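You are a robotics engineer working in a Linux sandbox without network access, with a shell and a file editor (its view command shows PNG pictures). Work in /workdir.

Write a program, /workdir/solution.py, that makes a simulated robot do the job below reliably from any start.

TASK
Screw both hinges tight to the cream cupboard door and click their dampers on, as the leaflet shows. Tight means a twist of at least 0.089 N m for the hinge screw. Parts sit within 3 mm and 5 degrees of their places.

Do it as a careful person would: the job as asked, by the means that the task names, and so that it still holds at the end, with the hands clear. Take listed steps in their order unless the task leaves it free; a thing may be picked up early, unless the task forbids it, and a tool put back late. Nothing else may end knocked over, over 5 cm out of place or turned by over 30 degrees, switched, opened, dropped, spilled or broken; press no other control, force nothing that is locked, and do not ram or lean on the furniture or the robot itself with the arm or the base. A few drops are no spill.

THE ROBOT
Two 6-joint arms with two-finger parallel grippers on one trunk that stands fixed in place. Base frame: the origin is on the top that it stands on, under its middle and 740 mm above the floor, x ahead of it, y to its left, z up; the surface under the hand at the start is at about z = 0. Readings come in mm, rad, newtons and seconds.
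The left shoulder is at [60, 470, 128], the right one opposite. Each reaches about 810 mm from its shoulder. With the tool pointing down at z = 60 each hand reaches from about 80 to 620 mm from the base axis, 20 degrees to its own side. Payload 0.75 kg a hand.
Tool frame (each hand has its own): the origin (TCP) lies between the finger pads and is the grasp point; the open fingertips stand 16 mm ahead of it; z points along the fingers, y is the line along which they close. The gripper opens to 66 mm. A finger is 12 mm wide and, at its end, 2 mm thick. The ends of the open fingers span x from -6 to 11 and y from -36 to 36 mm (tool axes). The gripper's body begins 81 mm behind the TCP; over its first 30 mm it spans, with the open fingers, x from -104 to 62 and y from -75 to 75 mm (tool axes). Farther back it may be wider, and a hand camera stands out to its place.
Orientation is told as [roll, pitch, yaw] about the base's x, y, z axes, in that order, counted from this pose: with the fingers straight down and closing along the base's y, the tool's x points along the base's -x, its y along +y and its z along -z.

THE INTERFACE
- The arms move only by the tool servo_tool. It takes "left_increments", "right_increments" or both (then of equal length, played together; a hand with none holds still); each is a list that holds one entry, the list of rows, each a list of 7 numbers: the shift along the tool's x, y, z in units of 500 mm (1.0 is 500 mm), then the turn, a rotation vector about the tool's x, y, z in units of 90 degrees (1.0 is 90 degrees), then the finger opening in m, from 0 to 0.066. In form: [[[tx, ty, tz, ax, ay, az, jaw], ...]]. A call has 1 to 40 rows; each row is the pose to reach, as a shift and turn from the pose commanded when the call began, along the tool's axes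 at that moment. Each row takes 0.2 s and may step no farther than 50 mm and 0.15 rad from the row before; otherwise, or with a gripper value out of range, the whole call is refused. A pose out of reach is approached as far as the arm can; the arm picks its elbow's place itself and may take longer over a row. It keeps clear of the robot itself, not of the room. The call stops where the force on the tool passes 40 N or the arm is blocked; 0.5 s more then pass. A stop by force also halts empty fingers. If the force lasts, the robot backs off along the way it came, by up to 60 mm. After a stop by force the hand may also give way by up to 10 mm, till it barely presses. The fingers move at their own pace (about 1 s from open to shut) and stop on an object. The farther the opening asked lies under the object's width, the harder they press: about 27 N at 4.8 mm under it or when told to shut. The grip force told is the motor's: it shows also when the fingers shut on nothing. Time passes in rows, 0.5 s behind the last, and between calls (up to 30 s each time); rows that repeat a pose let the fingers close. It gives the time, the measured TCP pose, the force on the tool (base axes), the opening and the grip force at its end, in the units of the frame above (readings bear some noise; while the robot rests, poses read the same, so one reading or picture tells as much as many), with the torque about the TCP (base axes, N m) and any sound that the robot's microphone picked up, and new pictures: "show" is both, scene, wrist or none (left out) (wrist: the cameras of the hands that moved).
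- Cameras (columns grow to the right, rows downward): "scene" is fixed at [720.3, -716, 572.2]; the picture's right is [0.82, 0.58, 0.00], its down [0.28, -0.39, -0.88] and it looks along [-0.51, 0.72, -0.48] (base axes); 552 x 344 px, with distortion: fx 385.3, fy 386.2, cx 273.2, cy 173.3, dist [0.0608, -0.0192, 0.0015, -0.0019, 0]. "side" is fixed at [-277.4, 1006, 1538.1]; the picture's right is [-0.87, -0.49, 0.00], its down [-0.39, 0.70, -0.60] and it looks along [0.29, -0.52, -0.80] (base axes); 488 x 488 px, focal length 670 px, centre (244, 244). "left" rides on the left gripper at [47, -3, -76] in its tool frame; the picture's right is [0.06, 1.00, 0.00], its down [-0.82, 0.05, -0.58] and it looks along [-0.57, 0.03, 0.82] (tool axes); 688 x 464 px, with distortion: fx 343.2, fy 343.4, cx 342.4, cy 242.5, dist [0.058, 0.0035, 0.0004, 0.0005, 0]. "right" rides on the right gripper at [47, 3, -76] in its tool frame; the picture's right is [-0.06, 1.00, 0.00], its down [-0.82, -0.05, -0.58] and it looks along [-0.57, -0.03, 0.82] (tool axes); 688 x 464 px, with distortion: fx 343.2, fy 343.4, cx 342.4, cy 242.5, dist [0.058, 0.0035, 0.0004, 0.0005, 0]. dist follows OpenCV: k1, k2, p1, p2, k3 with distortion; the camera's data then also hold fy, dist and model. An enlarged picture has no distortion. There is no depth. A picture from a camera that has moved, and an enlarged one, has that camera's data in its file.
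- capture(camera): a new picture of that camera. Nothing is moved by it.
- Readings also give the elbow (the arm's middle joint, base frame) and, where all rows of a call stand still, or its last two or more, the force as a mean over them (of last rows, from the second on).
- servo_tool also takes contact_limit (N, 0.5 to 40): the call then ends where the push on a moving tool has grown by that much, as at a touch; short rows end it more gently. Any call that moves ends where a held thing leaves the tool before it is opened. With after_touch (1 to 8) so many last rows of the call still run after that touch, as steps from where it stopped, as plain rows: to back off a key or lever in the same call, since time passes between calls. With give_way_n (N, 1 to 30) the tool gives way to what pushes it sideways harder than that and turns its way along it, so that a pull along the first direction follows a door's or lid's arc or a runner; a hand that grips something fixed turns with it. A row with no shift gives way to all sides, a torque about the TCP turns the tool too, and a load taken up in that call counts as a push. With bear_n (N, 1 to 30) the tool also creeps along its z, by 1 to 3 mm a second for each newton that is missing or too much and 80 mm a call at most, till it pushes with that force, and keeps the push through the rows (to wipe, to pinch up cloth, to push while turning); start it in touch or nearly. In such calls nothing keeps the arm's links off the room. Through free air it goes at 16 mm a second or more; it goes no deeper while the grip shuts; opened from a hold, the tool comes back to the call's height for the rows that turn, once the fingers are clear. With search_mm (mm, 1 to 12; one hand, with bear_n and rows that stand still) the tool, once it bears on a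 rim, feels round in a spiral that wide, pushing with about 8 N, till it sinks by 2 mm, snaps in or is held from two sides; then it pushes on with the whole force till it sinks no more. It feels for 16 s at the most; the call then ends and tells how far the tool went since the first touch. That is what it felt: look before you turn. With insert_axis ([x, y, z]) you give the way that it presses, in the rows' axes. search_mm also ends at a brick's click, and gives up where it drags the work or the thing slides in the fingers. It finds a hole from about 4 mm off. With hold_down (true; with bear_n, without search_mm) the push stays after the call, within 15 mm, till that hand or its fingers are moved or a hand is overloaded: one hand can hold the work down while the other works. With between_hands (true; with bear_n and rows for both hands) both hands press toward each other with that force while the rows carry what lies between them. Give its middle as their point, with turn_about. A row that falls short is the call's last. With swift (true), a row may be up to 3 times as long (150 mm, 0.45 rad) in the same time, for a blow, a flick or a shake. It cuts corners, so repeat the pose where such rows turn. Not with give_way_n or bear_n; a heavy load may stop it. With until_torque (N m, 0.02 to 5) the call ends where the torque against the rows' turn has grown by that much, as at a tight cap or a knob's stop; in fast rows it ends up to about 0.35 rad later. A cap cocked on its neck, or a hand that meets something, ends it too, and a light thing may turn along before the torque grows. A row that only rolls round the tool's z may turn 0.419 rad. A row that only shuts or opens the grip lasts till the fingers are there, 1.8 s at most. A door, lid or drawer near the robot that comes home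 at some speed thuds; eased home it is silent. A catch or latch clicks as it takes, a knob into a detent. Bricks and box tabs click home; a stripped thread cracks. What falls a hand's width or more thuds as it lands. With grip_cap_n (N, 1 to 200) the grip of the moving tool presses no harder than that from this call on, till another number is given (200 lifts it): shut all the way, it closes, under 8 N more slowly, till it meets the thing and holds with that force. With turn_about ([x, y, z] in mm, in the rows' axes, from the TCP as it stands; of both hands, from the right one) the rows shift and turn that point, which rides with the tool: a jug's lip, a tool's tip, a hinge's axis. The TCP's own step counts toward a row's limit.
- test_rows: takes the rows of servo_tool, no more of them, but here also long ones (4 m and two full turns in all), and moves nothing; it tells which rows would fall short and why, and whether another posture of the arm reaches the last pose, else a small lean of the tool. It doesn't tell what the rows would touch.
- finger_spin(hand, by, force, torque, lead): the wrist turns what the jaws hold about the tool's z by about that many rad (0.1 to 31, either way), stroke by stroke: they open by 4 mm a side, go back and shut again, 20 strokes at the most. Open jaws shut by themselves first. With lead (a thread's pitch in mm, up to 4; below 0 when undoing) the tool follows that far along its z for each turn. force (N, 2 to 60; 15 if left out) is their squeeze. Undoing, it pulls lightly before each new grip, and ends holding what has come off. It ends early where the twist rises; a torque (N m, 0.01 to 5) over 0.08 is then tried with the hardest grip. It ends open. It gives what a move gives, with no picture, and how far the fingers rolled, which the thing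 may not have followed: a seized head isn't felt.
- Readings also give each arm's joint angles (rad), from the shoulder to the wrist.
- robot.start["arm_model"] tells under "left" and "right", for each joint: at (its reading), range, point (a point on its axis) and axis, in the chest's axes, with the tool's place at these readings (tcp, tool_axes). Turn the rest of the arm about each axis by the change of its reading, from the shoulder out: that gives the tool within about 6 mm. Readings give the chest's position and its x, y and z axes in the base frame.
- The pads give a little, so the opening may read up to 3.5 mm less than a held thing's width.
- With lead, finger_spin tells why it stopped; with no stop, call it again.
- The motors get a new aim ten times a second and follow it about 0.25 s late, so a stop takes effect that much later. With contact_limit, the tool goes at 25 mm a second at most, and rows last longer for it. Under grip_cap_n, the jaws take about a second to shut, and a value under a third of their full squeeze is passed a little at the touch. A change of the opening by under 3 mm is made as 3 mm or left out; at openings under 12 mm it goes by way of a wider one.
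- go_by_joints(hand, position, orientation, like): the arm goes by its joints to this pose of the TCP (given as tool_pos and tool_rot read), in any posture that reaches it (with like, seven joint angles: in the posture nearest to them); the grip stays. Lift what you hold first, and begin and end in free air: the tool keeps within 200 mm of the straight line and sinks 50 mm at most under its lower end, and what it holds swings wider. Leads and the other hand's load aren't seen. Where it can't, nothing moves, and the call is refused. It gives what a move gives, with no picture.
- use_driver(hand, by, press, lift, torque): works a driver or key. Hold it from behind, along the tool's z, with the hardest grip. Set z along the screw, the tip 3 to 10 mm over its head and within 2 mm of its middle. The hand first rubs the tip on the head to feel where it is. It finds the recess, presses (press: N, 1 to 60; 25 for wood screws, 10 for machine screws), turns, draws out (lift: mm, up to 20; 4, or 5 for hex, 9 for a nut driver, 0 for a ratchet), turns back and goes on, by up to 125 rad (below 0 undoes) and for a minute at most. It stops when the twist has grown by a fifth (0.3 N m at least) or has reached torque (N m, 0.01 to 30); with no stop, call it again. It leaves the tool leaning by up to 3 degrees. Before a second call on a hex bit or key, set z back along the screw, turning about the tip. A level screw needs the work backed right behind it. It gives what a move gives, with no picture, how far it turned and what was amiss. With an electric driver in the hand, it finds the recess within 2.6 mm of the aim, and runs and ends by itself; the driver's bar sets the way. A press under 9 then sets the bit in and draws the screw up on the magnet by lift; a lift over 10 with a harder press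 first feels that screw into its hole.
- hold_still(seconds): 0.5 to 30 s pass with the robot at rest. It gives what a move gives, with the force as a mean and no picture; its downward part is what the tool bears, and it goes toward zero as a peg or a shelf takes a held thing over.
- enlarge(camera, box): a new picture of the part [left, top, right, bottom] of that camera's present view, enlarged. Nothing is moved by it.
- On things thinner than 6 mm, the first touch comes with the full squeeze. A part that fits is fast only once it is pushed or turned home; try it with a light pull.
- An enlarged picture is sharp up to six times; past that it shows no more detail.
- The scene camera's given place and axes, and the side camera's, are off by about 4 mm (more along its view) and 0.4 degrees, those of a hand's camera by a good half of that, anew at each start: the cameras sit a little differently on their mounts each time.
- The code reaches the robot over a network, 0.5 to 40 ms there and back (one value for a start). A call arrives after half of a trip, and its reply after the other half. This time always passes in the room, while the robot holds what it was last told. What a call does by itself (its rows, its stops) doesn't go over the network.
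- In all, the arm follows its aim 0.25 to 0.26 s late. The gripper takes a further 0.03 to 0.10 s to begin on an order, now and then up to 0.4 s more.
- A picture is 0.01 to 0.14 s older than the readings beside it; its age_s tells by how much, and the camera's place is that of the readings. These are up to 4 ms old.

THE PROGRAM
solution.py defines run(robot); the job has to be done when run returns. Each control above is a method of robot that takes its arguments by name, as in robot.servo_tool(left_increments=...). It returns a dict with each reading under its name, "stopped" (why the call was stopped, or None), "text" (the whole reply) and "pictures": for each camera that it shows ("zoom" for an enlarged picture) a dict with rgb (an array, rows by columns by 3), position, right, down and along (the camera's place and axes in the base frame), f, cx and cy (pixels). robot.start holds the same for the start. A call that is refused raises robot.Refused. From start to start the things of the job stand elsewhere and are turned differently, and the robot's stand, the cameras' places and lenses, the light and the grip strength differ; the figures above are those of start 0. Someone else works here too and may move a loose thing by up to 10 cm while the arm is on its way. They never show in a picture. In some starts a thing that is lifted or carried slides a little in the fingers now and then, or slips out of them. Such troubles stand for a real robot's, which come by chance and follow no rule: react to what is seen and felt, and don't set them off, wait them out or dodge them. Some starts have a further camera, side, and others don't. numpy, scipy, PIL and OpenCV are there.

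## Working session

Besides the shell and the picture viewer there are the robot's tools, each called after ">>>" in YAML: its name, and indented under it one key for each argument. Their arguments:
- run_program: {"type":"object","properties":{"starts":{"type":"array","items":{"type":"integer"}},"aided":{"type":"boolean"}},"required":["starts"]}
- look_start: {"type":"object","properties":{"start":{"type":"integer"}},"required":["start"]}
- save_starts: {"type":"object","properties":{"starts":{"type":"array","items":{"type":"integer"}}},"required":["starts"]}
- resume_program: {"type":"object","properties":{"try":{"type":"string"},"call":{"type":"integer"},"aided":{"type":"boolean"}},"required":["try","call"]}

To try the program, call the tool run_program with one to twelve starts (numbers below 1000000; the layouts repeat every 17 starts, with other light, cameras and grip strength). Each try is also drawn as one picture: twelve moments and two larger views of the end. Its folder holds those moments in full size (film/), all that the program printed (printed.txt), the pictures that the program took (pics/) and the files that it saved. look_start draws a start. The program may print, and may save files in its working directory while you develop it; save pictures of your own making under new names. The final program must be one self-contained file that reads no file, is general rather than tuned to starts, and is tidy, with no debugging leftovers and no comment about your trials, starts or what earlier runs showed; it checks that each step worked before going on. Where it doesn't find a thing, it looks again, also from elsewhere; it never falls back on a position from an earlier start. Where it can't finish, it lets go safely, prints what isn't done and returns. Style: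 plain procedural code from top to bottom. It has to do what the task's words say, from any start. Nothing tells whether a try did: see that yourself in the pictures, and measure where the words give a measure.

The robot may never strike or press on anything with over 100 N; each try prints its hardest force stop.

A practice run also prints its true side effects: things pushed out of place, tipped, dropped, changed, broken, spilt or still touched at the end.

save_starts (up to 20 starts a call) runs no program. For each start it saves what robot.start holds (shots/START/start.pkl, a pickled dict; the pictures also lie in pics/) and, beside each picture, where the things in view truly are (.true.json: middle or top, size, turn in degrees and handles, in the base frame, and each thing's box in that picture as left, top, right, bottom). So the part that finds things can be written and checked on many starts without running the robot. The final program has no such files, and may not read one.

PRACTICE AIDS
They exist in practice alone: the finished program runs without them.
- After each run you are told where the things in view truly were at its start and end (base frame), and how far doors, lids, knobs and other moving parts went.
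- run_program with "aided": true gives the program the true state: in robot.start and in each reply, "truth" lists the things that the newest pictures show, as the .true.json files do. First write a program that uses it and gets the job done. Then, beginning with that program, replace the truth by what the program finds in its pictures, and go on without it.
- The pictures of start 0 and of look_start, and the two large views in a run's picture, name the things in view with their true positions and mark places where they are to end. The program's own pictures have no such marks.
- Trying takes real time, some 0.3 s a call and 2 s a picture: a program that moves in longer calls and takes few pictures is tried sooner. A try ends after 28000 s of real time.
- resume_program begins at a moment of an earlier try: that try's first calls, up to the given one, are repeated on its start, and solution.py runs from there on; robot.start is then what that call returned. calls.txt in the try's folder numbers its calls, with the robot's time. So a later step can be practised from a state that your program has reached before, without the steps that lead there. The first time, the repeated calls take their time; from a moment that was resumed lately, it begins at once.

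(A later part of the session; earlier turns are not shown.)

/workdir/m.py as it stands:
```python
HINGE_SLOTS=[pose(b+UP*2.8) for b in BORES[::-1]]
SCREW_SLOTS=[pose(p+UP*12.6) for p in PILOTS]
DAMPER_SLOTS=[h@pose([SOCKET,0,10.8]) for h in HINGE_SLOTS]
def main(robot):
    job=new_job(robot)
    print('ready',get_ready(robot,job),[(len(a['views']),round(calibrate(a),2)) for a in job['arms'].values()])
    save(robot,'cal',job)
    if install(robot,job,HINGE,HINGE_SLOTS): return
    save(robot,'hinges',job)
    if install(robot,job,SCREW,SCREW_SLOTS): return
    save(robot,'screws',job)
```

>>> run_program:
  starts: [0,1,2,3,4,16]
  aided: true

```text
start 0: the program ran to its end; ended at 1233 s after 612 calls; force stops 0; side effects: none; picture: runs/041_start0/film.png
truly, at the start (base frame, mm): cup hinge middle [133.0, 316.0, 11.0], turned -147.0 degrees; cup hinge middle [365.0, 456.0, 11.0], turned 85.0 degrees; hinge damper middle [604.0, 325.0, 9.0], turned 45.0 degrees; hinge screw middle [131.0, -233.0, 4.0], turned 65.0 degrees; hinge screw middle [177.0, -354.0, 3.0], turned -100.0 degrees; hinge damper middle [415.0, 317.0, 9.0], turned 52.0 degrees; hinge screw middle [259.0, 43.0, 3.0], turned 24.0 degrees; electric cross screwdriver middle [390.0, -229.0, 159.0], turned -57.0 degrees; way bar (green end pushed in: it drives in; red: o middle [387.0, -231.0, 108.0], slid to 5.0 (shut -5.0, open 5.0); cupboard door middle [430.0, 80.0, 9.0], turned -90.0 degrees; tool block middle [414.0, -264.0, 35.0], turned -58.0 degrees; cross screwdriver middle [437.0, -299.0, 101.0], turned -58.0 degrees; leaflet middle [687.0, 9.0, 133.0], turned -90.0 degrees
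truly, at the end (base frame, mm): cup hinge middle [295.0, -20.0, 22.0], turned -90.0 degrees; cup hinge middle [295.0, 180.0, 22.0], turned -90.0 degrees; hinge damper middle [604.0, 325.0, 9.0], turned 45.0 degrees; hinge screw middle [336.0, 4.0, 25.0], turned 72.0 degrees; hinge screw middle [177.0, -354.0, 3.0], turned -100.0 degrees; hinge damper middle [415.0, 317.0, 9.0], turned 52.0 degrees; hinge screw middle [336.0, 156.0, 25.0], turned -113.0 degrees; hinge screw middle [336.0, 204.0, 25.0], turned 3.0 degrees; electric cross screwdriver middle [390.0, -229.0, 159.0], turned -57.0 degrees; way bar (green end pushed in: it drives in; red: o middle [387.0, -231.0, 108.0], slid to 5.0 (shut -5.0, open 5.0)
truly, parts that move: way bar (green end pushed in: it drives in; red: o slides from -5 (shut) to 5 (open) mm: 5 at the start, 5 to 5 on the way, 5 at the end; electric cross screwdriver shaft turns from 0 (shut) to 360 (open) degrees: 0 at the start, 0 to 0 on the way, 0 at the end
ready True [(15, np.float64(0.58)), (15, np.float64(0.56))]
saved cal call 117 t 304.9
saved hinges call 164 t 388.6

start 1: the program ran to its end; ended at 1814 s after 898 calls; force stops 0; side effects: none; picture: runs/041_start1/film.png
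truly, at the start (base frame, mm): cup hinge middle [264.0, 358.0, 15.0], turned -117.0 degrees; cup hinge middle [152.0, -45.0, 11.0], turned -5.0 degrees; hinge damper middle [560.0, 271.0, 9.0], turned 54.0 degrees; hinge screw middle [192.0, -305.0, 3.0], turned -22.0 degrees; hinge screw middle [318.0, -244.0, 3.0], turned 6.0 degrees; hinge damper middle [388.0, 436.0, 9.0], turned -35.0 degrees; hinge screw middle [207.0, -244.0, 3.0], turned -126.0 degrees; hinge screw middle [137.0, -145.0, 3.0], turned -65.0 degrees; electric cross screwdriver middle [386.0, -332.0, 159.0], turned -96.0 degrees; way bar (green end pushed in: it drives in; red: o middle [382.0, -332.0, 108.0], slid to 5.0 (shut -5.0, open 5.0); electric cross screwdriver shaft middle [387.0, -333.0, 55.0], turned to 0.0 degrees (shut 0.0, open 360.0); cupboard door middle [430.0, -20.0, 9.0], turned -90.0 degrees; cross screwdriver middle [379.0, -416.0, 101.0], turned -96.0 degrees; tool block middle [383.0, -375.0, 35.0], turned -96.0 degrees; leaflet middle [701.0, -7.0, 133.0], turned -90.0 degrees
truly, at the end (base frame, mm): cup hinge middle [295.0, 75.0, 30.0], turned -81.0 degrees; cup hinge middle [294.0, -120.0, 24.0], turned -89.0 degrees; hinge damper middle [496.0, 348.0, 9.0], turned -160.0 degrees; hinge screw middle [318.0, -244.0, 3.0], turned 6.0 degrees; hinge damper middle [388.0, 436.0, 9.0], turned -35.0 degrees; cross screwdriver middle [379.0, -416.0, 101.0], turned -96.0 degrees; electric cross screwdriver middle [386.0, -332.0, 159.0], turned -96.0 degrees; way bar (green end pushed in: it drives in; red: o middle [382.0, -332.0, 108.0], slid to 5.0 (shut -5.0, open 5.0); electric cross screwdriver shaft middle [387.0, -333.0, 55.0], turned to 0.0 degrees (shut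 0.0, open 360.0); tool block middle [383.0, -375.0, 35.0], turned -96.0 degrees; cupboard door middle [430.0, -19.0, 14.0], turned -90.0 degrees
truly, parts that move: way bar (green end pushed in: it drives in; red: o slides from -5 (shut) to 5 (open) mm: 5 at the start, 5 to 5 on the way, 5 at the end; electric cross screwdriver shaft turns from 0 (shut) to 360 (open) degrees: 0 at the start, 0 to 0 on the way, 0 at the end
ready True [(15, np.float64(0.62)), (15, np.float64(0.76))]
saved cal call 108 t 278.9
saved hinges call 150 t 349.0

start 2: the program ran to its end; ended at 1486 s after 723 calls; force stops 0; side effects: none; picture: runs/041_start2/film.png
truly, at the start (base frame, mm): cup hinge middle [214.0, 290.0, 15.0], turned 109.0 degrees; cup hinge middle [443.0, 388.0, 11.0], turned 108.0 degrees; hinge damper middle [408.0, 202.0, 9.0], turned -174.0 degrees; hinge screw middle [188.0, -405.0, 3.0], turned -177.0 degrees; hinge damper middle [186.0, 37.0, 9.0], turned -37.0 degrees; hinge screw middle [412.0, -506.0, 3.0], turned 8.0 degrees; electric cross screwdriver middle [421.0, -286.0, 159.0], turned -101.0 degrees; way bar (green end pushed in: it drives in; red: o middle [417.0, -285.0, 108.0], slid to 5.0 (shut -5.0, open 5.0); cross screwdriver middle [407.0, -369.0, 101.0], turned -101.0 degrees; electric cross screwdriver shaft middle [422.0, -286.0, 55.0], turned to 0.0 degrees (shut 0.0, open 360.0); tool block middle [415.0, -328.0, 35.0], turned -101.0 degrees; cupboard door middle [430.0, -20.0, 9.0], turned -90.0 degrees; leaflet middle [689.0, 12.0, 133.0], turned -89.0 degrees
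truly, at the end (base frame, mm): cup hinge middle [294.0, 80.0, 22.0], turned -90.0 degrees; cup hinge middle [294.0, -120.0, 22.0], turned -90.0 degrees; hinge damper middle [408.0, 202.0, 9.0], turned -174.0 degrees; hinge screw middle [336.0, 56.0, 25.0], turned 61.0 degrees; hinge screw middle [336.0, 104.0, 25.0], turned -143.0 degrees; hinge damper middle [188.0, 26.0, 9.0], turned -29.0 degrees; hinge screw middle [333.0, 46.0, 22.0], turned 125.0 degrees; hinge screw middle [335.0, -96.0, 25.0], turned 101.0 degrees; leaflet middle [708.0, 7.0, 133.0], turned -94.0 degrees; cupboard door middle [430.0, -20.0, 9.0], turned -90.0 degrees; electric cross screwdriver shaft middle [422.0, -286.0, 55.0], turned to 0.0 degrees (shut 0.0, open 360.0); way bar (green end pushed in: it drives in; red: o middle [417.0, -285.0, 108.0], slid to 5.0 (shut -5.0, open 5.0); electric cross screwdriver middle [421.0, -286.0, 159.0], turned -101.0 degrees; tool block middle [415.0, -328.0, 35.0], turned -101.0 degrees; cross screwdriver middle [407.0, -369.0, 101.0], turned -101.0 degrees
truly, parts that move: way bar (green end pushed in: it drives in; red: o slides from -5 (shut) to 5 (open) mm: 5 at the start, 5 to 5 on the way, 5 at the end; electric cross screwdriver shaft turns from 0 (shut) to 360 (open) degrees: 0 at the start, 0 to 0 on the way, 0 at the end
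ready True [(15, np.float64(0.63)), (15, np.float64(0.59))]
saved cal call 123 t 346.6
saved hinges call 183 t 461.2

start 3: the simulator could not run this start; take another

start 4: the program ran to its end; ended at 1063 s after 474 calls; force stops 1, the hardest at 42 N; side effects: none; picture: runs/041_start4/film.png
truly, at the start (base frame, mm): cup hinge middle [333.0, 342.0, 11.0], turned 69.0 degrees; cup hinge middle [261.0, 223.0, 15.0], turned 72.0 degrees; hinge damper middle [503.0, 262.0, 9.0], turned -50.0 degrees; hinge damper middle [393.0, 233.0, 9.0], turned -41.0 degrees; hinge screw middle [156.0, -214.0, 3.0], turned -104.0 degrees; cupboard door middle [430.0, -20.0, 9.0], turned -90.0 degrees; electric cross screwdriver middle [390.0, -324.0, 159.0], turned -54.0 degrees; way bar (green end pushed in: it drives in; red: o middle [386.0, -327.0, 108.0], slid to 5.0 (shut -5.0, open 5.0); electric cross screwdriver shaft middle [390.0, -324.0, 55.0], turned to 0.0 degrees (shut 0.0, open 360.0); cross screwdriver middle [440.0, -392.0, 101.0], turned -54.0 degrees; tool block middle [416.0, -359.0, 35.0], turned -54.0 degrees; leaflet middle [692.0, -52.0, 133.0], turned -90.0 degrees
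truly, at the end (base frame, mm): cup hinge middle [295.0, -120.0, 22.0], turned -90.0 degrees; cup hinge middle [295.0, 80.0, 22.0], turned -90.0 degrees; hinge damper middle [503.0, 262.0, 9.0], turned -50.0 degrees; hinge screw middle [247.0, -14.0, 3.0], turned 167.0 degrees; hinge damper middle [393.0, 233.0, 9.0], turned -41.0 degrees; hinge screw middle [343.0, 104.0, 22.0], turned -97.0 degrees; hinge screw middle [221.0, -132.0, 4.0], turned 137.0 degrees; cupboard door middle [431.0, -20.0, 9.0], turned -90.0 degrees; electric cross screwdriver shaft middle [390.0, -324.0, 55.0], turned to 0.0 degrees (shut 0.0, open 360.0); way bar (green end pushed in: it drives in; red: o middle [386.0, -327.0, 108.0], slid to 5.0 (shut -5.0, open 5.0); electric cross screwdriver middle [390.0, -324.0, 159.0], turned -54.0 degrees; tool block middle [416.0, -359.0, 35.0], turned -54.0 degrees; cross screwdriver middle [440.0, -392.0, 101.0], turned -54.0 degrees
truly, parts that move: way bar (green end pushed in: it drives in; red: o slides from -5 (shut) to 5 (open) mm: 5 at the start, 5 to 5 on the way, 5 at the end; electric cross screwdriver shaft turns from 0 (shut) to 360 (open) degrees: 0 at the start, 0 to 0 on the way, 0 at the end
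ready True [(15, np.float64(0.49)), (15, np.float64(0.63))]
saved cal call 116 t 292.9
saved hinges call 175 t 407.7

start 16: the program ran to its end; ended at 990 s after 476 calls; force stops 0; side effects: none; picture: runs/041_start16/film.png
truly, at the start (base frame, mm): cup hinge middle [238.0, 321.0, 15.0], turned 79.0 degrees; cup hinge middle [419.0, 385.0, 11.0], turned -116.0 degrees; hinge damper middle [505.0, 218.0, 9.0], turned 7.0 degrees; hinge screw middle [166.0, -133.0, 3.0], turned -178.0 degrees; hinge screw middle [145.0, -90.0, 3.0], turned -113.0 degrees; hinge damper middle [127.0, 76.0, 9.0], turned 87.0 degrees; hinge screw middle [285.0, -199.0, 9.0], turned -177.0 degrees; hinge screw middle [227.0, -191.0, 3.0], turned 43.0 degrees; cupboard door middle [430.0, -20.0, 9.0], turned -90.0 degrees; electric cross screwdriver middle [382.0, -319.0, 159.0], turned -81.0 degrees; way bar (green end pushed in: it drives in; red: o middle [377.0, -320.0, 108.0], slid to 5.0 (shut -5.0, open 5.0); electric cross screwdriver shaft middle [383.0, -320.0, 55.0], turned to 0.0 degrees (shut 0.0, open 360.0); tool block middle [389.0, -362.0, 35.0], turned -81.0 degrees; cross screwdriver middle [395.0, -402.0, 101.0], turned -81.0 degrees; leaflet middle [696.0, -27.0, 133.0], turned -90.0 degrees
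truly, at the end (base frame, mm): cup hinge middle [294.0, -120.0, 22.0], turned -90.0 degrees; cup hinge middle [295.0, 80.0, 22.0], turned -90.0 degrees; hinge damper middle [505.0, 218.0, 9.0], turned 7.0 degrees; hinge screw middle [166.0, -133.0, 3.0], turned -178.0 degrees; hinge screw middle [129.0, -142.0, 3.0], turned -78.0 degrees; hinge damper middle [127.0, 76.0, 9.0], turned 87.0 degrees; hinge screw middle [285.0, -199.0, 9.0], turned -177.0 degrees; hinge screw middle [219.0, -49.0, 3.0], turned 55.0 degrees; cupboard door middle [430.0, -20.0, 9.0], turned -90.0 degrees; way bar (green end pushed in: it drives in; red: o middle [377.0, -320.0, 108.0], slid to 5.0 (shut -5.0, open 5.0); electric cross screwdriver middle [382.0, -319.0, 159.0], turned -81.0 degrees; tool block middle [389.0, -362.0, 35.0], turned -81.0 degrees; cross screwdriver middle [395.0, -402.0, 101.0], turned -81.0 degrees
truly, parts that move: way bar (green end pushed in: it drives in; red: o slides from -5 (shut) to 5 (open) mm: 5 at the start, 5 to 5 on the way, 5 at the end; electric cross screwdriver shaft turns from 0 (shut) to 360 (open) degrees: 0 at the start, 0 to 0 on the way, 0 at the end
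ready True [(15, np.float64(0.59)), (15, np.float64(1.05))]
saved cal call 115 t 299.5
saved hinges call 186 t 420.5
```

```bash
cd /workdir; cut -c1-210 runs/041_start0/trace.txt | head -120
```

```text
44-71 survey_again 
117-117 hint hinge [-279.  198.    0.]
119-119 best_fit hinge_model q 0.72 <[-277.4  207.5   18.6] z[-0.1   0.17  0.98] x[ 0.53 -0.82  0.2 ]> d 
121-121 best_fit hinge_model q 0.70 <[-278.7  207.5   17. ] z[-0.1   0.16  0.98] x[ 0.53 -0.83  0.19]> d [-1.29  0.03 -1.55]
121-122 hover l True at [-298.05  236.78   28.78] miss [-0.24 -0.46  0.31]
123   play in pick nose [-277.77  205.      2.95] tips [-297.8   236.29   11.28] F (0.70 0.00 4.50) 
127-127 best_fit hinge_model q 0.57 <[-278.7  207.3   44.2] z[-0.1   0.16  0.98] x[ 0.53 -0.83  0.19]> d [ 1.13 -1.49  1.59]
126-127 check_grip l True w 16.20 <[-37.1   0.2  15.8] z[ 0.01 -0.01 -1.  ] x[-1.    0.   -0.01]> nose [-37.23   0.25  29.78]
119-127 pick l hinge True <[-277.4  207.5   18.6] z[-0.1   0.17  0.98] x[ 0.53 -0.82  0.2 ]> w 16.20
129-129 best_fit hinge_model q 0.52 <[-104.7 -101.3   51.3] z[0.   0.01 1.  ] x[ 1.   -0.01 -0.  ]> d [-0.22  0.    0.25]
128-129 check_grip l True w 16.20 <[-36.9   0.2  15.5] z[ 0.  0. -1.] x[-1.  0. -0.]> nose [-36.94   0.12  29.53]
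129-134 hover l True at [ -99.87 -100.48   20.91] miss [ 0.63 -0.48  0.11]
135-135 best_fit hinge_model q 0.52 <[-100.  -100.5   34.9] z[-0.  0.  1.] x[1. 0. 0.]> d [-0.03 -0.03 -0.02]
134-135 check_grip l True w 16.20 <[-36.9   0.1  15.5] z[ 0.    0.01 -1.  ] x[-1.  0. -0.]> nose [-36.91   0.05  29.54]
136   play in seat nose [-100.42 -100.46    7.39] tips [-137.36 -100.39   20.85] F (1.30 -1.50 10.20) 
127-136 seat l True [-100.5 -100.    20.8]  <[-100.5 -100.4   21.4] z[-0.    0.01  1.  ] x[ 1. -0.  0.]>
141-141 best_fit hinge_model q 0.67 <[-100.4 -100.4   20.9] z[ 0.02 -0.    1.  ] x[ 1.   -0.   -0.02]> d [ 0.08 -0.39  0.09]
140-141 fitted True
141-141 hint hinge [-81. 378.   0.]
143-143 best_fit hinge_model q 0.76 <[-99.7 379.5  17.9] z[ 0.17 -0.01  0.98] x[-0.98  0.08  0.17]> d 
145-145 best_fit hinge_model q 0.74 <[-99.7 379.6  17. ] z[ 0.19 -0.01  0.98] x[-0.98  0.08  0.19]> d [-0.03  0.11 -0.94]
145-147 hover l True at [-64.82 376.58  28.87] miss [-0.32 -0.17  0.82]
148   play in pick nose [-103.29  379.55    3.57] tips [-66.12 376.58  11.3 ] F (1.20 0.30 3.60) 
152-152 best_fit hinge_model q 0.73 <[-101.1  379.5   44.4] z[ 0.19 -0.01  0.98] x[-0.98  0.08  0.19]> d [0.81 0.16 0.05]
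151-152 check_grip l True w 16.20 <[34.2  0.2 16.8] z[ 0.01  0.   -1.  ] x[ 1.   -0.    0.01]> nose [34.13  0.22 30.79]
143-152 pick l hinge True <[-99.7 379.5  17.9] z[ 0.17 -0.01  0.98] x[-0.98  0.08  0.17]> w 16.20
155-155 best_fit hinge_model q 0.66 <[-101.6  100.3   49.5] z[0.01 0.02 1.  ] x[ 1.    0.   -0.01]> d [-0.14  0.15 -0.47]
154-155 check_grip l True w 16.20 <[34.1  0.1 17.3] z[ 0.01 -0.02 -1.  ] x[ 1.   -0.    0.01]> nose [33.89  0.34 31.25]
155-157 hover l True at [-100.38  100.53   20.21] miss [ 0.12  0.53 -0.59]
158-158 best_fit hinge_model q 0.65 <[-100.3  100.6   34.2] z[0. 0. 1.] x[ 1.  0. -0.]> d [ 0.07  0.07 -0.03]
157-158 check_grip l True w 16.20 <[34.2  0.  17.3] z[ 0.02 -0.02 -1.  ] x[ 1.   -0.01  0.02]> nose [33.94  0.31 31.28]
159   play in seat nose [-100.44   99.34    6.42] tips [-134.6    99.71   21.19] F (0.40 0.10 12.40) 
152-159 seat l True [-100.5  100.    20.8]  <[-100.4   99.4   20.4] z[0.   0.01 1.  ] x[ 1. -0. -0.]>
164-164 best_fit hinge_model q 0.68 <[-100.6  100.1   20.1] z[0.02 0.02 1.  ] x[ 1.    0.   -0.02]> d [-0.09  0.07 -0.68]
163-164 fitted True
117-164 install hinge left 0 t 388.60
164-164 hint screw [-303. -201.    0.]
168-168 best_fit screw_model q 0.64 <[-299.1 -203.1    4.6] z[ 0.96 -0.22  0.19] x[-0.19  0.01  0.98]> d 
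170-170 best_fit screw_model q 0.63 <[-298.7 -203.5    5.1] z[ 0.95 -0.23  0.2 ] x[-0.2  -0.01  0.98]> d [ 0.4  -0.42  0.48]
170-171 hover r True at [-296.01 -204.19   15.58] miss [-0.06 -0.   -0.36]
172   play in pick nose [-313.25 -199.9     1.96] tips [-298.04 -203.3     2.21] F (2.70 1.10 12.10) 
176-176 best_fit screw_model q 0.43 <[-298.4 -202.1   33.5] z[ 0.92 -0.23  0.31] x[-0.32  0.01  0.95]> d [-0.22  2.04 -0.41]
175-176 check_grip r True w 8.00 <[ 2.4  1.9 15. ] z[-0.67  0.   -0.75] x[ 0.75 -0.01 -0.67]> nose [12.38  1.85 26.15]
168-176 pick r screw True <[-299.1 -203.1    4.6] z[ 0.96 -0.22  0.19] x[-0.19  0.01  0.98]> w 8.00
176-177 travel FAILED r [ 1.09  1.14  0.35  0.19  0.95 -0.12] None
176-177 seat r False [-94.5 124.   30.6]  <[-298.4 -202.1   33.5] z[ 0.92 -0.23  0.31] x[-0.32  0.01  0.95]>
177-177 relay_way 0.93 r <[-342.  -279.     4.4] z[0.33 0.93 0.16] x[-0.05 -0.15  0.99]>
179-179 best_fit screw_model q 0.43 <[-342.2 -279.    30.2] z[0.31 0.94 0.13] x[-0.06 -0.12  0.99]> d [0.03 0.11 0.44]
178-179 check_grip r True w 8.00 <[ 2.6  1.9 14.6] z[-0.68  0.01 -0.73] x[ 0.73 -0.   -0.68]> nose [12.79  1.76 25.55]
177-184 lay_down <[-342.  -279.     4.4] z[0.33 0.93 0.16] x[-0.05 -0.15  0.99]>
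187-187 best_fit screw_model q 0.36 <[-342.1 -279.1    4. ] z[0.37 0.88 0.31] x[-0.15 -0.27  0.95]> d [-0.14 -0.11 -0.41]
187-194 hover l True at [-341.6  -275.86   14.59] miss [-0.56  0.63 -0.63]
195   play in pick nose [-348.35 -292.87   -0.18] tips [-342.2  -278.77    1.95] F (1.00 -3.60 6.70) 
199-199 best_fit screw_model q 0.50 <[-345.4 -277.6   29.7] z[0.35 0.87 0.34] x[-0.14 -0.31  0.94]> d [ 1.6  -0.21  0.3 ]
198-199 check_grip l True w 8.00 <[ 1.7 -1.6 13.9] z[-0.69  0.03 -0.72] x[ 0.72 -0.03 -0.7 ]> nose [12.12 -2.03 24.71]
185-199 pick l screw True <[-342.  -279.     4.4] z[0.33 0.93 0.16] x[-0.05 -0.15  0.99]> w 8.00
202-202 best_fit screw_model q 0.63 <[-69.7 122.5  61.8] z[-0.05 -0.12  0.99] x[1.   0.03 0.05]> d [-0.06 -1.42  0.42]
201-202 check_grip l True w 8.00 <[ 1.4 -0.1 13.7] z[-0.72  0.15 -0.68] x[ 0.68 -0.05 -0.73]> nose [12.23 -2.4  23.83]
202-204 hover l True at [-94.55 124.15  23.86] miss [-0.05  0.15  0.26]
205-205 best_fit screw_model q 0.70 <[-93.2 124.1  38.9] z[-0.1  -0.01  0.99] x[0.99 0.01 0.1 ]> d [ 1.35 -0.03  0.06]
204-205 check_grip l True w 8.00 <[ 2.3 -0.2 12.7] z[-0.78  0.17 -0.6 ] x[ 0.6  -0.05 -0.8 ]> nose [14.06 -2.69 21.62]
205-211 hover l True at [-94.54 123.5   24.18] miss [-0.04 -0.5   0.58]
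212-212 best_fit screw_model q 0.68 <[-94.6 123.5  39.2] z[0.   0.01 1.  ] x[ 1.   -0.03 -0.  ]> d [-0.06 -0.04 -0.02]
211-212 check_grip l True w 8.00 <[ 2.3 -0.1 12.7] z[-0.78  0.16 -0.6 ] x[ 0.6  -0.02 -0.8 ]> nose [14.05 -2.56 21.7 ]
213   play in seat nose [-95.44 123.43  20.77] tips [-99.41 123.76  35.61] F (-1.70 2.30 13.20) 
215-215 best_fit screw_model q 0.83 <[-94.8 123.6  44. ] z[-0.    0.03  1.  ] x[ 1.   -0.06  0.  ]> d [-0.03  0.01 -0.01]
214-215 check_grip l True w 8.00 <[ 2.3 -0.1 12.7] z[-0.79  0.16 -0.6 ] x[ 0.6  0.  -0.8]> nose [14.08 -2.51 21.69]
215-220 hover l True at [-93.45 123.9   23.36] miss [ 0.15 -0.1  -0.24]
221-221 best_fit screw_model q 0.71 <[-93.4 123.9  38.4] z[0.01 0.   1.  ] x[ 1.    0.03 -0.01]> d [ 0.12 -0.07  0.05]
220-221 check_grip l True w 8.00 <[ 2.3 -0.1 12.6] z[-0.78  0.16 -0.6 ] x[ 0.61 -0.02 -0.79]> nose [14.04 -2.45 21.68]
222   play in seat nose [-93.39 123.79  16.69] tips [-97.38 123.76  31.5 ] F (1.80 0.10 9.70) 
199-222 seat l True [-94.5 124.   30.6]  <[-93.3 123.8  31.7] z[0.01 0.   1.  ] x[ 1.    0.02 -0.01]>
227-227 best_fit started_model q 0.72 <[-92.8 124.1  32.2] z[0.04 0.02 1.  ] x[ 1.   -0.02 -0.04]> d [1.72 0.08 1.6 ]
226-227 fitted True
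227-227 hint screw [-171.  -39.    0.]
230-230 best_fit screw_model q 0.70 <[-171.4  -42.     4.5] z[-0.13 -0.98  0.13] x[-0.03  0.13  0.99]> d 
232-232 best_fit screw_model q 0.63 <[-171.8  -42.3    4.8] z[-0.13 -0.98  0.18] x[-0.04  0.18  0.98]> d [-0.33 -0.31  0.25]
232-233 hover l True at [-172.21  -44.75   15.85] miss [-0.1   0.05  0.54]
234   play in pick nose [-169.96  -27.51    2.37] tips [-171.95  -43.55    1.71] F (-1.30 2.00 7.50) 
238-238 best_fit screw_model q 0.67 <[-176.8  -41.8   30.9] z[-0.29 -0.95  0.12] x[-0.01  0.13  0.99]> d [ 0.8   0.8  -0.31]
237-238 check_grip l True w 8.00 <[ 3.   0.7 13.8] z[-0.9  -0.15 -0.4 ] x[ 0.4   0.03 -0.92]> nose [16.58  2.95 19.79]
230-238 pick l screw True <[-171.4  -42.     4.5] z[-0.13 -0.98  0.13] x[-0.03  0.13  0.99]> w 8.00
241-241 best_fit screw_model q 0.56 <[-69.4  74.6  61.6] z[-0.02 -0.04  1.  ] x[-0.8  -0.6  -0.04]> d [-0.19 -0.46  0.01]
240-241 check_grip l True w 8.00 <[ 3.2  0.4 13.4] z[-0.89 -0.17 -0.43] x[ 0.44  0.02 -0.9 ]> nose [16.5   2.98 19.9 ]
241-249 hover l True at [-95.32  78.72  21.98] miss [-0.82  2.72 -1.62]
250-250 best_fit screw_model q 0.55 <[-95.4  78.5  37. ] z[-0.02 -0.01  1.  ] x[-0.82 -0.57 -0.02]> d [-0.07 -0.09  0.02]
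249-250 check_grip l True w 8.00 <[ 3.3  0.4 13.3] z[-0.88 -0.16 -0.44] x[ 0.44  0.04 -0.9 ]> nose [16.48  2.79 19.96]
251   play in seat nose [-93.98  77.14  20.11] tips [-91.35  79.2   36.96] F (-3.30 4.50 13.60) 
253-253 best_fit screw_model q 0.62 <[-94.5  77.9  42.6] z[ 0.02 -0.04  1.  ] x[-0.84 -0.54 -0.  ]> d [0.18 0.42 0.23]
252-253 check_grip l True w 8.00 <[ 2.9  0.6 13.5] z[-0.89 -0.21 -0.41] x[ 0.41  0.06 -0.91]> nose [16.14  3.77 19.73]
253-259 hover l True at [-93.44  76.45  23.09] miss [ 0.16  0.45 -0.51]
260-260 best_fit screw_model q 0.54 <[-93.3  76.4  38.1] z[0. 0. 1.] x[-0.81 -0.58  0.  ]> d [ 0.05 -0.   -0.01]
259-260 check_grip l True w 8.00 <[ 2.9  0.5 13.6] z[-0.89 -0.21 -0.41] x[ 0.41  0.07 -0.91]> nose [16.17  3.65 19.76]
261   play in seat nose [-93.18  76.44  18.19] tips [-90.63  78.46  34.88] F (-2.30 3.90 12.20) 
263-263 best_fit screw_model q 0.55 <[-93.2  76.2  41.3] z[-0.02  0.    1.  ] x[-0.82 -0.57 -0.01]> d [0.1  0.08 0.01]
262-263 check_grip l True w 8.00 <[ 2.8  0.5 13.7] z[-0.89 -0.21 -0.41] x[ 0.4   0.08 -0.91]> nose [16.13  3.62 19.85]
263-270 hover l True at [-95.36  75.35  23.33] miss [ 0.04 -0.65 -0.27]
271-271 best_fit screw_model q 0.54 <[-95.9  74.8  38.4] z[-0.05 -0.03  1.  ] x[-0.79 -0.61 -0.06]> d [-0.45 -0.53  0.07]
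270-271 check_grip l True w 8.00 <[ 3.   0.4 13. ] z[-0.87 -0.2  -0.46] x[ 0.46  0.06 -0.89]> nose [16.04  3.41 19.92]
272   play in seat nose [-94.3   73.87  20.56] tips [-92.15  76.    37.14] F (-2.50 6.00 11.20) 
274-274 best_fit screw_model q 0.60 <[-95.   73.8  42.7] z[-0.05 -0.02  1.  ] x[-0.79 -0.61 -0.05]> d [ 0.01  0.01 -0.02]
273-274 check_grip l True w 8.00 <[ 3.1  0.4 13.1] z[-0.87 -0.2  -0.44] x[ 0.44  0.05 -0.9 ]> nose [16.17  3.43 19.69]
274-275 hover l True at [-93.81  76.66  24.19] miss [ 0.24 -0.12  0.59]
276-276 best_fit screw_model q 0.54 <[-94.1  76.6  39.2] z[-0.02 -0.    1.  ] x[-0.81 -0.58 -0.02]> d [-0.25 -0.13  0.04]
275-276 check_grip l True w 8.00 <[ 3.1  0.5 12.8] z[-0.87 -0.19 -0.46] x[ 0.45  0.06 -0.89]> nose [16.17  3.38 19.61]
277   play in seat nose [-94.28  76.31  16.35] tips [-91.23  78.78  32.8 ] F (-1.30 1.90 7.60) 
238-277 seat l True [-94.5  76.   30.6]  <[-94.7  76.2  31.3] z[-0.03 -0.    1.  ] x[-0.81 -0.58 -0.02]>
282-282 best_fit started_model q 0.59 <[-96.   75.2  31.8] z[-0.   -0.02  1.  ] x[1.   0.02 0.  ]> d [-1.53 -0.8   1.17]
281-282 fitted True
282-282 hint screw [-255. -432.    0.]
285-285 best_fit screw_model q 0.62 <[-255.9 -429.8    4.8] z[-0.72  0.66  0.21] x[ 0.18 -0.12  0.98]> d 
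285-286 play STOP r None (right hand out of reach, approached as far as the arm can) [-266.63 -455.96   58.39] 66.00
285-286 travel FAILED r [ 1.36 -0.25  2.58 -0.41  1.22 -0.71] None
285-286 pick r screw False <[-255.9 -429.8    4.8] z[-0.72  0.66  0.21] x[ 0.18 -0.12  0.98]> w 66.00
286-293 survey_again 
293-293 hint screw [-258. -429.    0.]
295-295 best_fit screw_model q 0.68 <[-256.5 -430.2    5.2] z[-0.74  0.65  0.2 ] x[ 0.11 -0.17  0.98]> d 
295-296 play STOP r None (right hand out of reach, approached as far as the arm can) [-253.91 -422.1    70.88] 66.00
295-296 travel FAILED r [ 1.41 -0.28  2.62 -0.45  1.2  -0.6 ] None
295-296 pick r screw False <[-256.5 -430.2    5.2] z[-0.74  0.65  0.2 ] x[ 0.11 -0.17  0.98]> w 66.00
```

```bash
cd /workdir && ls && wc -l src/*.py m.py dev.py viz.py && cat src/h_handle.py
```

```text
H.pkl
H2.pkl
an.py
an2.py
an3.py
build.sh
dev.py
fits.pkl
lib.py
lib0.py
lib1.py
lst.py
m.py
mont.py
pics
plot.py
runs
shots
show.py
solution.py
src
src_old1
start0
t.py
t2.py
v
vis1.py
viz.py
  171 src/a_geometry.py
  174 src/b_motion.py
  249 src/c_door.py
  236 src/d_parts.py
  172 src/e_room.py
  204 src/f_survey.py
  105 src/g_find.py
  225 src/h_handle.py
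   11 m.py
   88 dev.py
   58 viz.py
 1693 total
# ---------------------------------------------------------------- choosing grips

APPROACH = 40.0         # the height over a grip from which a hand looks at it


def crowding(job, arm, tool, jaw):
    """How awkward this pose is for the hand, by its joints and the things about; infinite if it can't be taken."""
    q, raised = joints_for(arm, tool), joints_for(arm, shifted(tool, UP * APPROACH))
    if not (within_range(q, 0.09) and within_range(raised, 0.06)) or abs(q - raised).max() > 0.6:
        return np.inf
    hand = dict(arm, jaw=jaw, load=None)
    points = body_points(hand, q)
    finger_ends = norm(points - tool[:3, 3], axis=1) < jaw / 2 + 25
    depths = job['heights'][cell_of(points)] - points[:, 2]
    if depths[~finger_ends].max() > -3 or not is_clear(hand, q, np.maximum(job['tall'], FLOOR) - 3):
        return np.inf
    near_misses = np.clip(job['padded'][cell_of(points)] + 6 - points[:, 2], 0, 10)[~finger_ends]
    limits = np.r_[q - LOWEST, HIGHEST - q, abs(q[4]) - 0.2]
    return 0.01 * np.maximum(depths[finger_ends], 0).sum() + 0.02 * near_misses.sum() + 20 * np.maximum(0.3 - limits, 0).sum()


def best_place(job, arm, kind, grip, slot):
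    """The cost and pose of the easiest way in which the arm can set a part into a slot with this grip."""
    places = [slot @ pose(rotation=about_z(angle)) for angle in kind['turns']]
    return min(((crowding(job, arm, place @ grip, kind['opening']), place) for place in places), key=lambda way: way[0])


def list_ways(job, kind, slots):
    """For each arm and grip that can fill one of the slots, the earlier the better: cost, arm, grip and slot."""
    ways = []
    for arm, (rank, grip) in itertools.product(job['arms'].values(), enumerate(kind['grips'])):
        costs = [best_place(job, arm, kind, grip, slot)[0] + 0.7 * rank + 10 * order for order, slot in enumerate(slots)]
        if min(costs) < np.inf:
            ways.append((min(costs), arm, grip, int(np.argmin(costs))))
    return ways


def direct_way(job, kind, frame, ways):
    """The cheapest of the ways for a part that lies at this pose."""
    ways = [(cost + crowding(job, arm, frame @ grip, kind['opening']), arm, grip, slot) for cost, arm, grip, slot in ways]
    return min(ways + [(np.inf, None, None, None)], key=lambda way: way[0])


def relay_way(job, kind, frame, takers, ways):
    """Cost, arm, grip and a free spot where one of the takers can lay the part down so that it can be fitted from there."""
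    free = job['bench'] & (widened(job['occupied'] | ~job['bench'], 14 + kind['size'] / 8) == 0)
    cells, best = CELLS[free], (np.inf, None, None, None)
    nearness = np.exp(-norm(cells - middle_of(kind, frame), axis=1) / (3 * kind['size'] + 60))
    found = 0
    for place in job['random'].choice(cells, 1500, p=nearness / nearness.sum()) if len(cells) else []:
        spot = resting(place, job['random'].uniform(-np.pi, np.pi), kind['rests'][0])
        if not free[cell_of(apply(spot, kind['hull']))].all():
            continue
        cost = direct_way(job, kind, spot, ways)[0] + norm((spot - frame)[:3, 3]) / 100 + FLOOR[cell_of(place)] / 9
        for first_cost, arm, grip in takers if cost < np.inf else []:
            total = cost + first_cost + crowding(job, arm, spot @ grip, kind['opening'])
            best = min(best, (total, arm, grip, spot), key=lambda way: way[0])
        found += cost < np.inf and best[0] < np.inf
        if found > 40:
            break
    return best


# ---------------------------------------------------------------- picking up and laying down


def holding(arm):
    return arm['load'] is not None and abs(arm['width'] - arm['load']['width']) < 1.5 + 0.08 * arm['load']['width']


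def check_grip(robot, arm):
    """Measures how the load sits in the fingers. False if it doesn't show there."""
    if not holding(arm):
        return False
    kind, tool = arm['load'], tool_now(arm)
    frames = [tool @ pose([0, 0, 10], about_y(angle)) @ pose([0, 0, -10]) @ arm['held'] for angle in (0, -0.12, 0.12, -0.25, 0.25)]
    picture = zoom(robot, arm, middle_of(kind, frames[0]), 0.55 * kind['size'] + 4)
    found = match(picture, kind['model'], frames, 6, 0.5 * kind['grain'], kind['slack'], tool[:3, :3])
    if found is not None:
        arm['held'] = inverse(tool) @ found
    return found is not None


def let_go(robot, arm, height=APPROACH):
    """Opens the fingers without a jerk and takes the hand up and away."""
    opening, arm['load'], arm['weight'] = arm['load']['opening'], None, 0.0
    relax(robot, arm)
    set_jaw(robot, arm, opening)
    rise(robot, arm, height, 8)
    set_jaw(robot, arm, 66)


def pick(robot, job, arm, kind, frame, grip):
    """Takes up the part that was seen at this pose. False if it is no longer there or the grip fails."""
    arm['jaw'] = 66.0
    if not travel(robot, job, arm, joints_for(arm, shifted(frame @ grip, UP * APPROACH))):
        return False
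    picture = zoom(robot, arm, middle_of(kind, frame), 0.55 * kind['size'] + 10)
    frame = match(picture, kind['model'], [frame], 10, 0.7 * kind['grain'], lying_spread(kind), lying=True)
    if frame is None:
        return False
    arm['jaw'], above = kind['opening'], 6 + kind['lead_in'] / 2
    plunge = hover(robot, arm, shifted(frame @ grip, UP * above), [0, 0, 12], 2 * kind['accuracy'], above + kind['touch'])
    arm['load'], arm['held'] = kind, inverse(grip)
    if plunge and play(robot, arm, plunge):
        set_jaw(robot, arm, 0)
    if not holding(arm):
        let_go(robot, arm)
        return False
    mark(job, kind, frame, False)
    rise(robot, arm, 28, 6)
    check_grip(robot, arm)
    return True


def carry(robot, job, arm, place):
    """Takes the load to a pose and measures its grip there."""
    return holding(arm) and travel(robot, job, arm, joints_for(arm, place @ inverse(arm['held']))) and check_grip(robot, arm)


def lay_down(robot, job, arm, ways):
    """Lays the load on a free spot from which it can be fitted. Gives its pose there, or None if it was lost."""
    kind, spot = arm['load'], None
    for _ in range(3):
        if holding(arm):
            spot = relay_way(job, kind, tool_now(arm) @ arm['held'], [(0, arm, inverse(arm['held']))], ways)[3]
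        if spot is not None and holding(arm):
            carry(robot, job, arm, shifted(spot, UP * 25))
            if norm(gap(spot, tool_now(arm) @ arm['held'])[:2]) < 20 + 0.2 * kind['size']:
                break
    if holding(arm):
        here = tool_now(arm) @ arm['held']
        if spot is None or not within_range(joints_for(arm, spot @ inverse(arm['held'])), 0.0):
            points = np.vstack([apply(here, kind['hull']), body_points(arm, arm['q'])])
            spot = shifted(here, -UP * (points[:, 2] - np.maximum(FLOOR, job['tall'])[cell_of(points)]).min())
        slide(robot, arm, shifted(spot @ inverse(arm['held']), -UP * 2.5), 6)
    placed = holding(arm)
    let_go(robot, arm, APPROACH if placed else 5)
    if placed:
        mark(job, kind, spot, True)
    return spot if placed else None


# ---------------------------------------------------------------- fitting parts


def press_till_snap(robot, arm, point, forces):
    """Pushes a point of the tool down harder and harder till something is heard to snap in."""
    aim = arm['aim']
    for force in forces:
        if 'snap' in arm['heard'] or not play(robot, arm, [aim + strain(arm, arm['q'], -UP * f, point) for f in (force - 2, force, force)]):
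            break
    return 'snap' in arm['heard']


def seat(robot, job, arm, slot):
    """Brings the load over a slot and sets it in, a little off the middle if it stays out. The fingers stay shut."""
    kind = arm['load']
    cost, place = best_place(job, arm, kind, inverse(arm['held']), slot)
    if cost == np.inf or not carry(robot, job, arm, shifted(place, [25 * (kind is SCREW), 0, 30])):
        return False
    for offset in kind['probes']:
        for _ in range(3):
            if crowding(job, arm, place @ inverse(arm['held']), kind['opening']) == np.inf:
                return False
            point = apply(arm['held'], kind['nose'])
            goal = shifted(place, offset + UP * kind['lead_in']) @ inverse(arm['held'])
            plunge = hover(robot, arm, goal, point, kind['accuracy'], kind['lead_in'] + 3.5)
            if not plunge or not check_grip(robot, arm):
                return False
            if norm(apply(arm['held'], kind['nose']) - point) < 2 * kind['accuracy']:
                break
        arm['heard'] = ''
        play(robot, arm, plunge)
        proud = apply(tool_now(arm) @ arm['held'], kind['nose'])[2] - apply(place, kind['nose'])[2]
        if holding(arm) and (proud < kind['play'] or kind is DAMPER and proud < 6):
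            return kind is not DAMPER or press_till_snap(robot, arm, point, (6, 10, 14, 18)) or True
        rise(robot, arm, kind['lead_in'], 5)
        if not check_grip(robot, arm):
            return False
    return False


def fitted(robot, arm, kind, slot):
    """The pose of a part near its slot, as the hand over it sees it, and whether it is in."""
    picture = zoom(robot, arm, middle_of(kind, slot), 0.55 * kind['size'] + 10)
    frame = match(picture, kind['fitted_model'], [slot], 5, 0.6 * kind['grain'], [2, 2, 2, 0.06, 0.06, 0.06])
    return frame, frame is not None and norm(gap(slot, frame)[:3]) < 2.5 and norm(gap(slot, frame)[3:]) < (0.25 if kind is SCREW else 0.07)


def install(robot, job, kind, slots):
    """Fills the slots with loose parts of a kind. Gives the slots that stay empty."""
    slots, frame = list(slots), None
    job['tried'][:] = False
    for _ in range(5 * len(slots) + 4):
        if not slots:
            break
        frame = find_part(robot, job, kind) if frame is None else frame
        if frame is None:
            break
        ways = list_ways(job, kind, slots)
        cost, arm, grip, index = direct_way(job, kind, frame, ways)
        if arm is None or cost == np.inf:
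            takers = [(crowding(job, arm, frame @ grip, kind['opening']) + 0.7 * rank, arm, grip)
                      for arm in job['arms'].values() for rank, grip in enumerate(kind['grips'])]
            cost, arm, grip, _ = relay_way(job, kind, frame, [taker for taker in takers if taker[0] < np.inf], ways)
            index = None
        if cost == np.inf:
            frame = None
            continue
        park(robot, job, other_arm(job, arm))
        if not pick(robot, job, arm, kind, frame, grip):
            survey_again(robot, job, disc(middle_of(kind, frame), 110 + kind['size'] / 2))
            frame = None
        elif index is not None and seat(robot, job, arm, slots[index]):
            let_go(robot, arm)
            frame, done = fitted(robot, arm, kind, slots[index])
            if done:
                mark_fitted(job, kind, slots.pop(index))
                frame = None
        else:
            frame = lay_down(robot, job, arm, ways)
            if frame is None:
                survey_again(robot, job, disc(tool_now(arm)[:3, 3], 150))
    return slots
```

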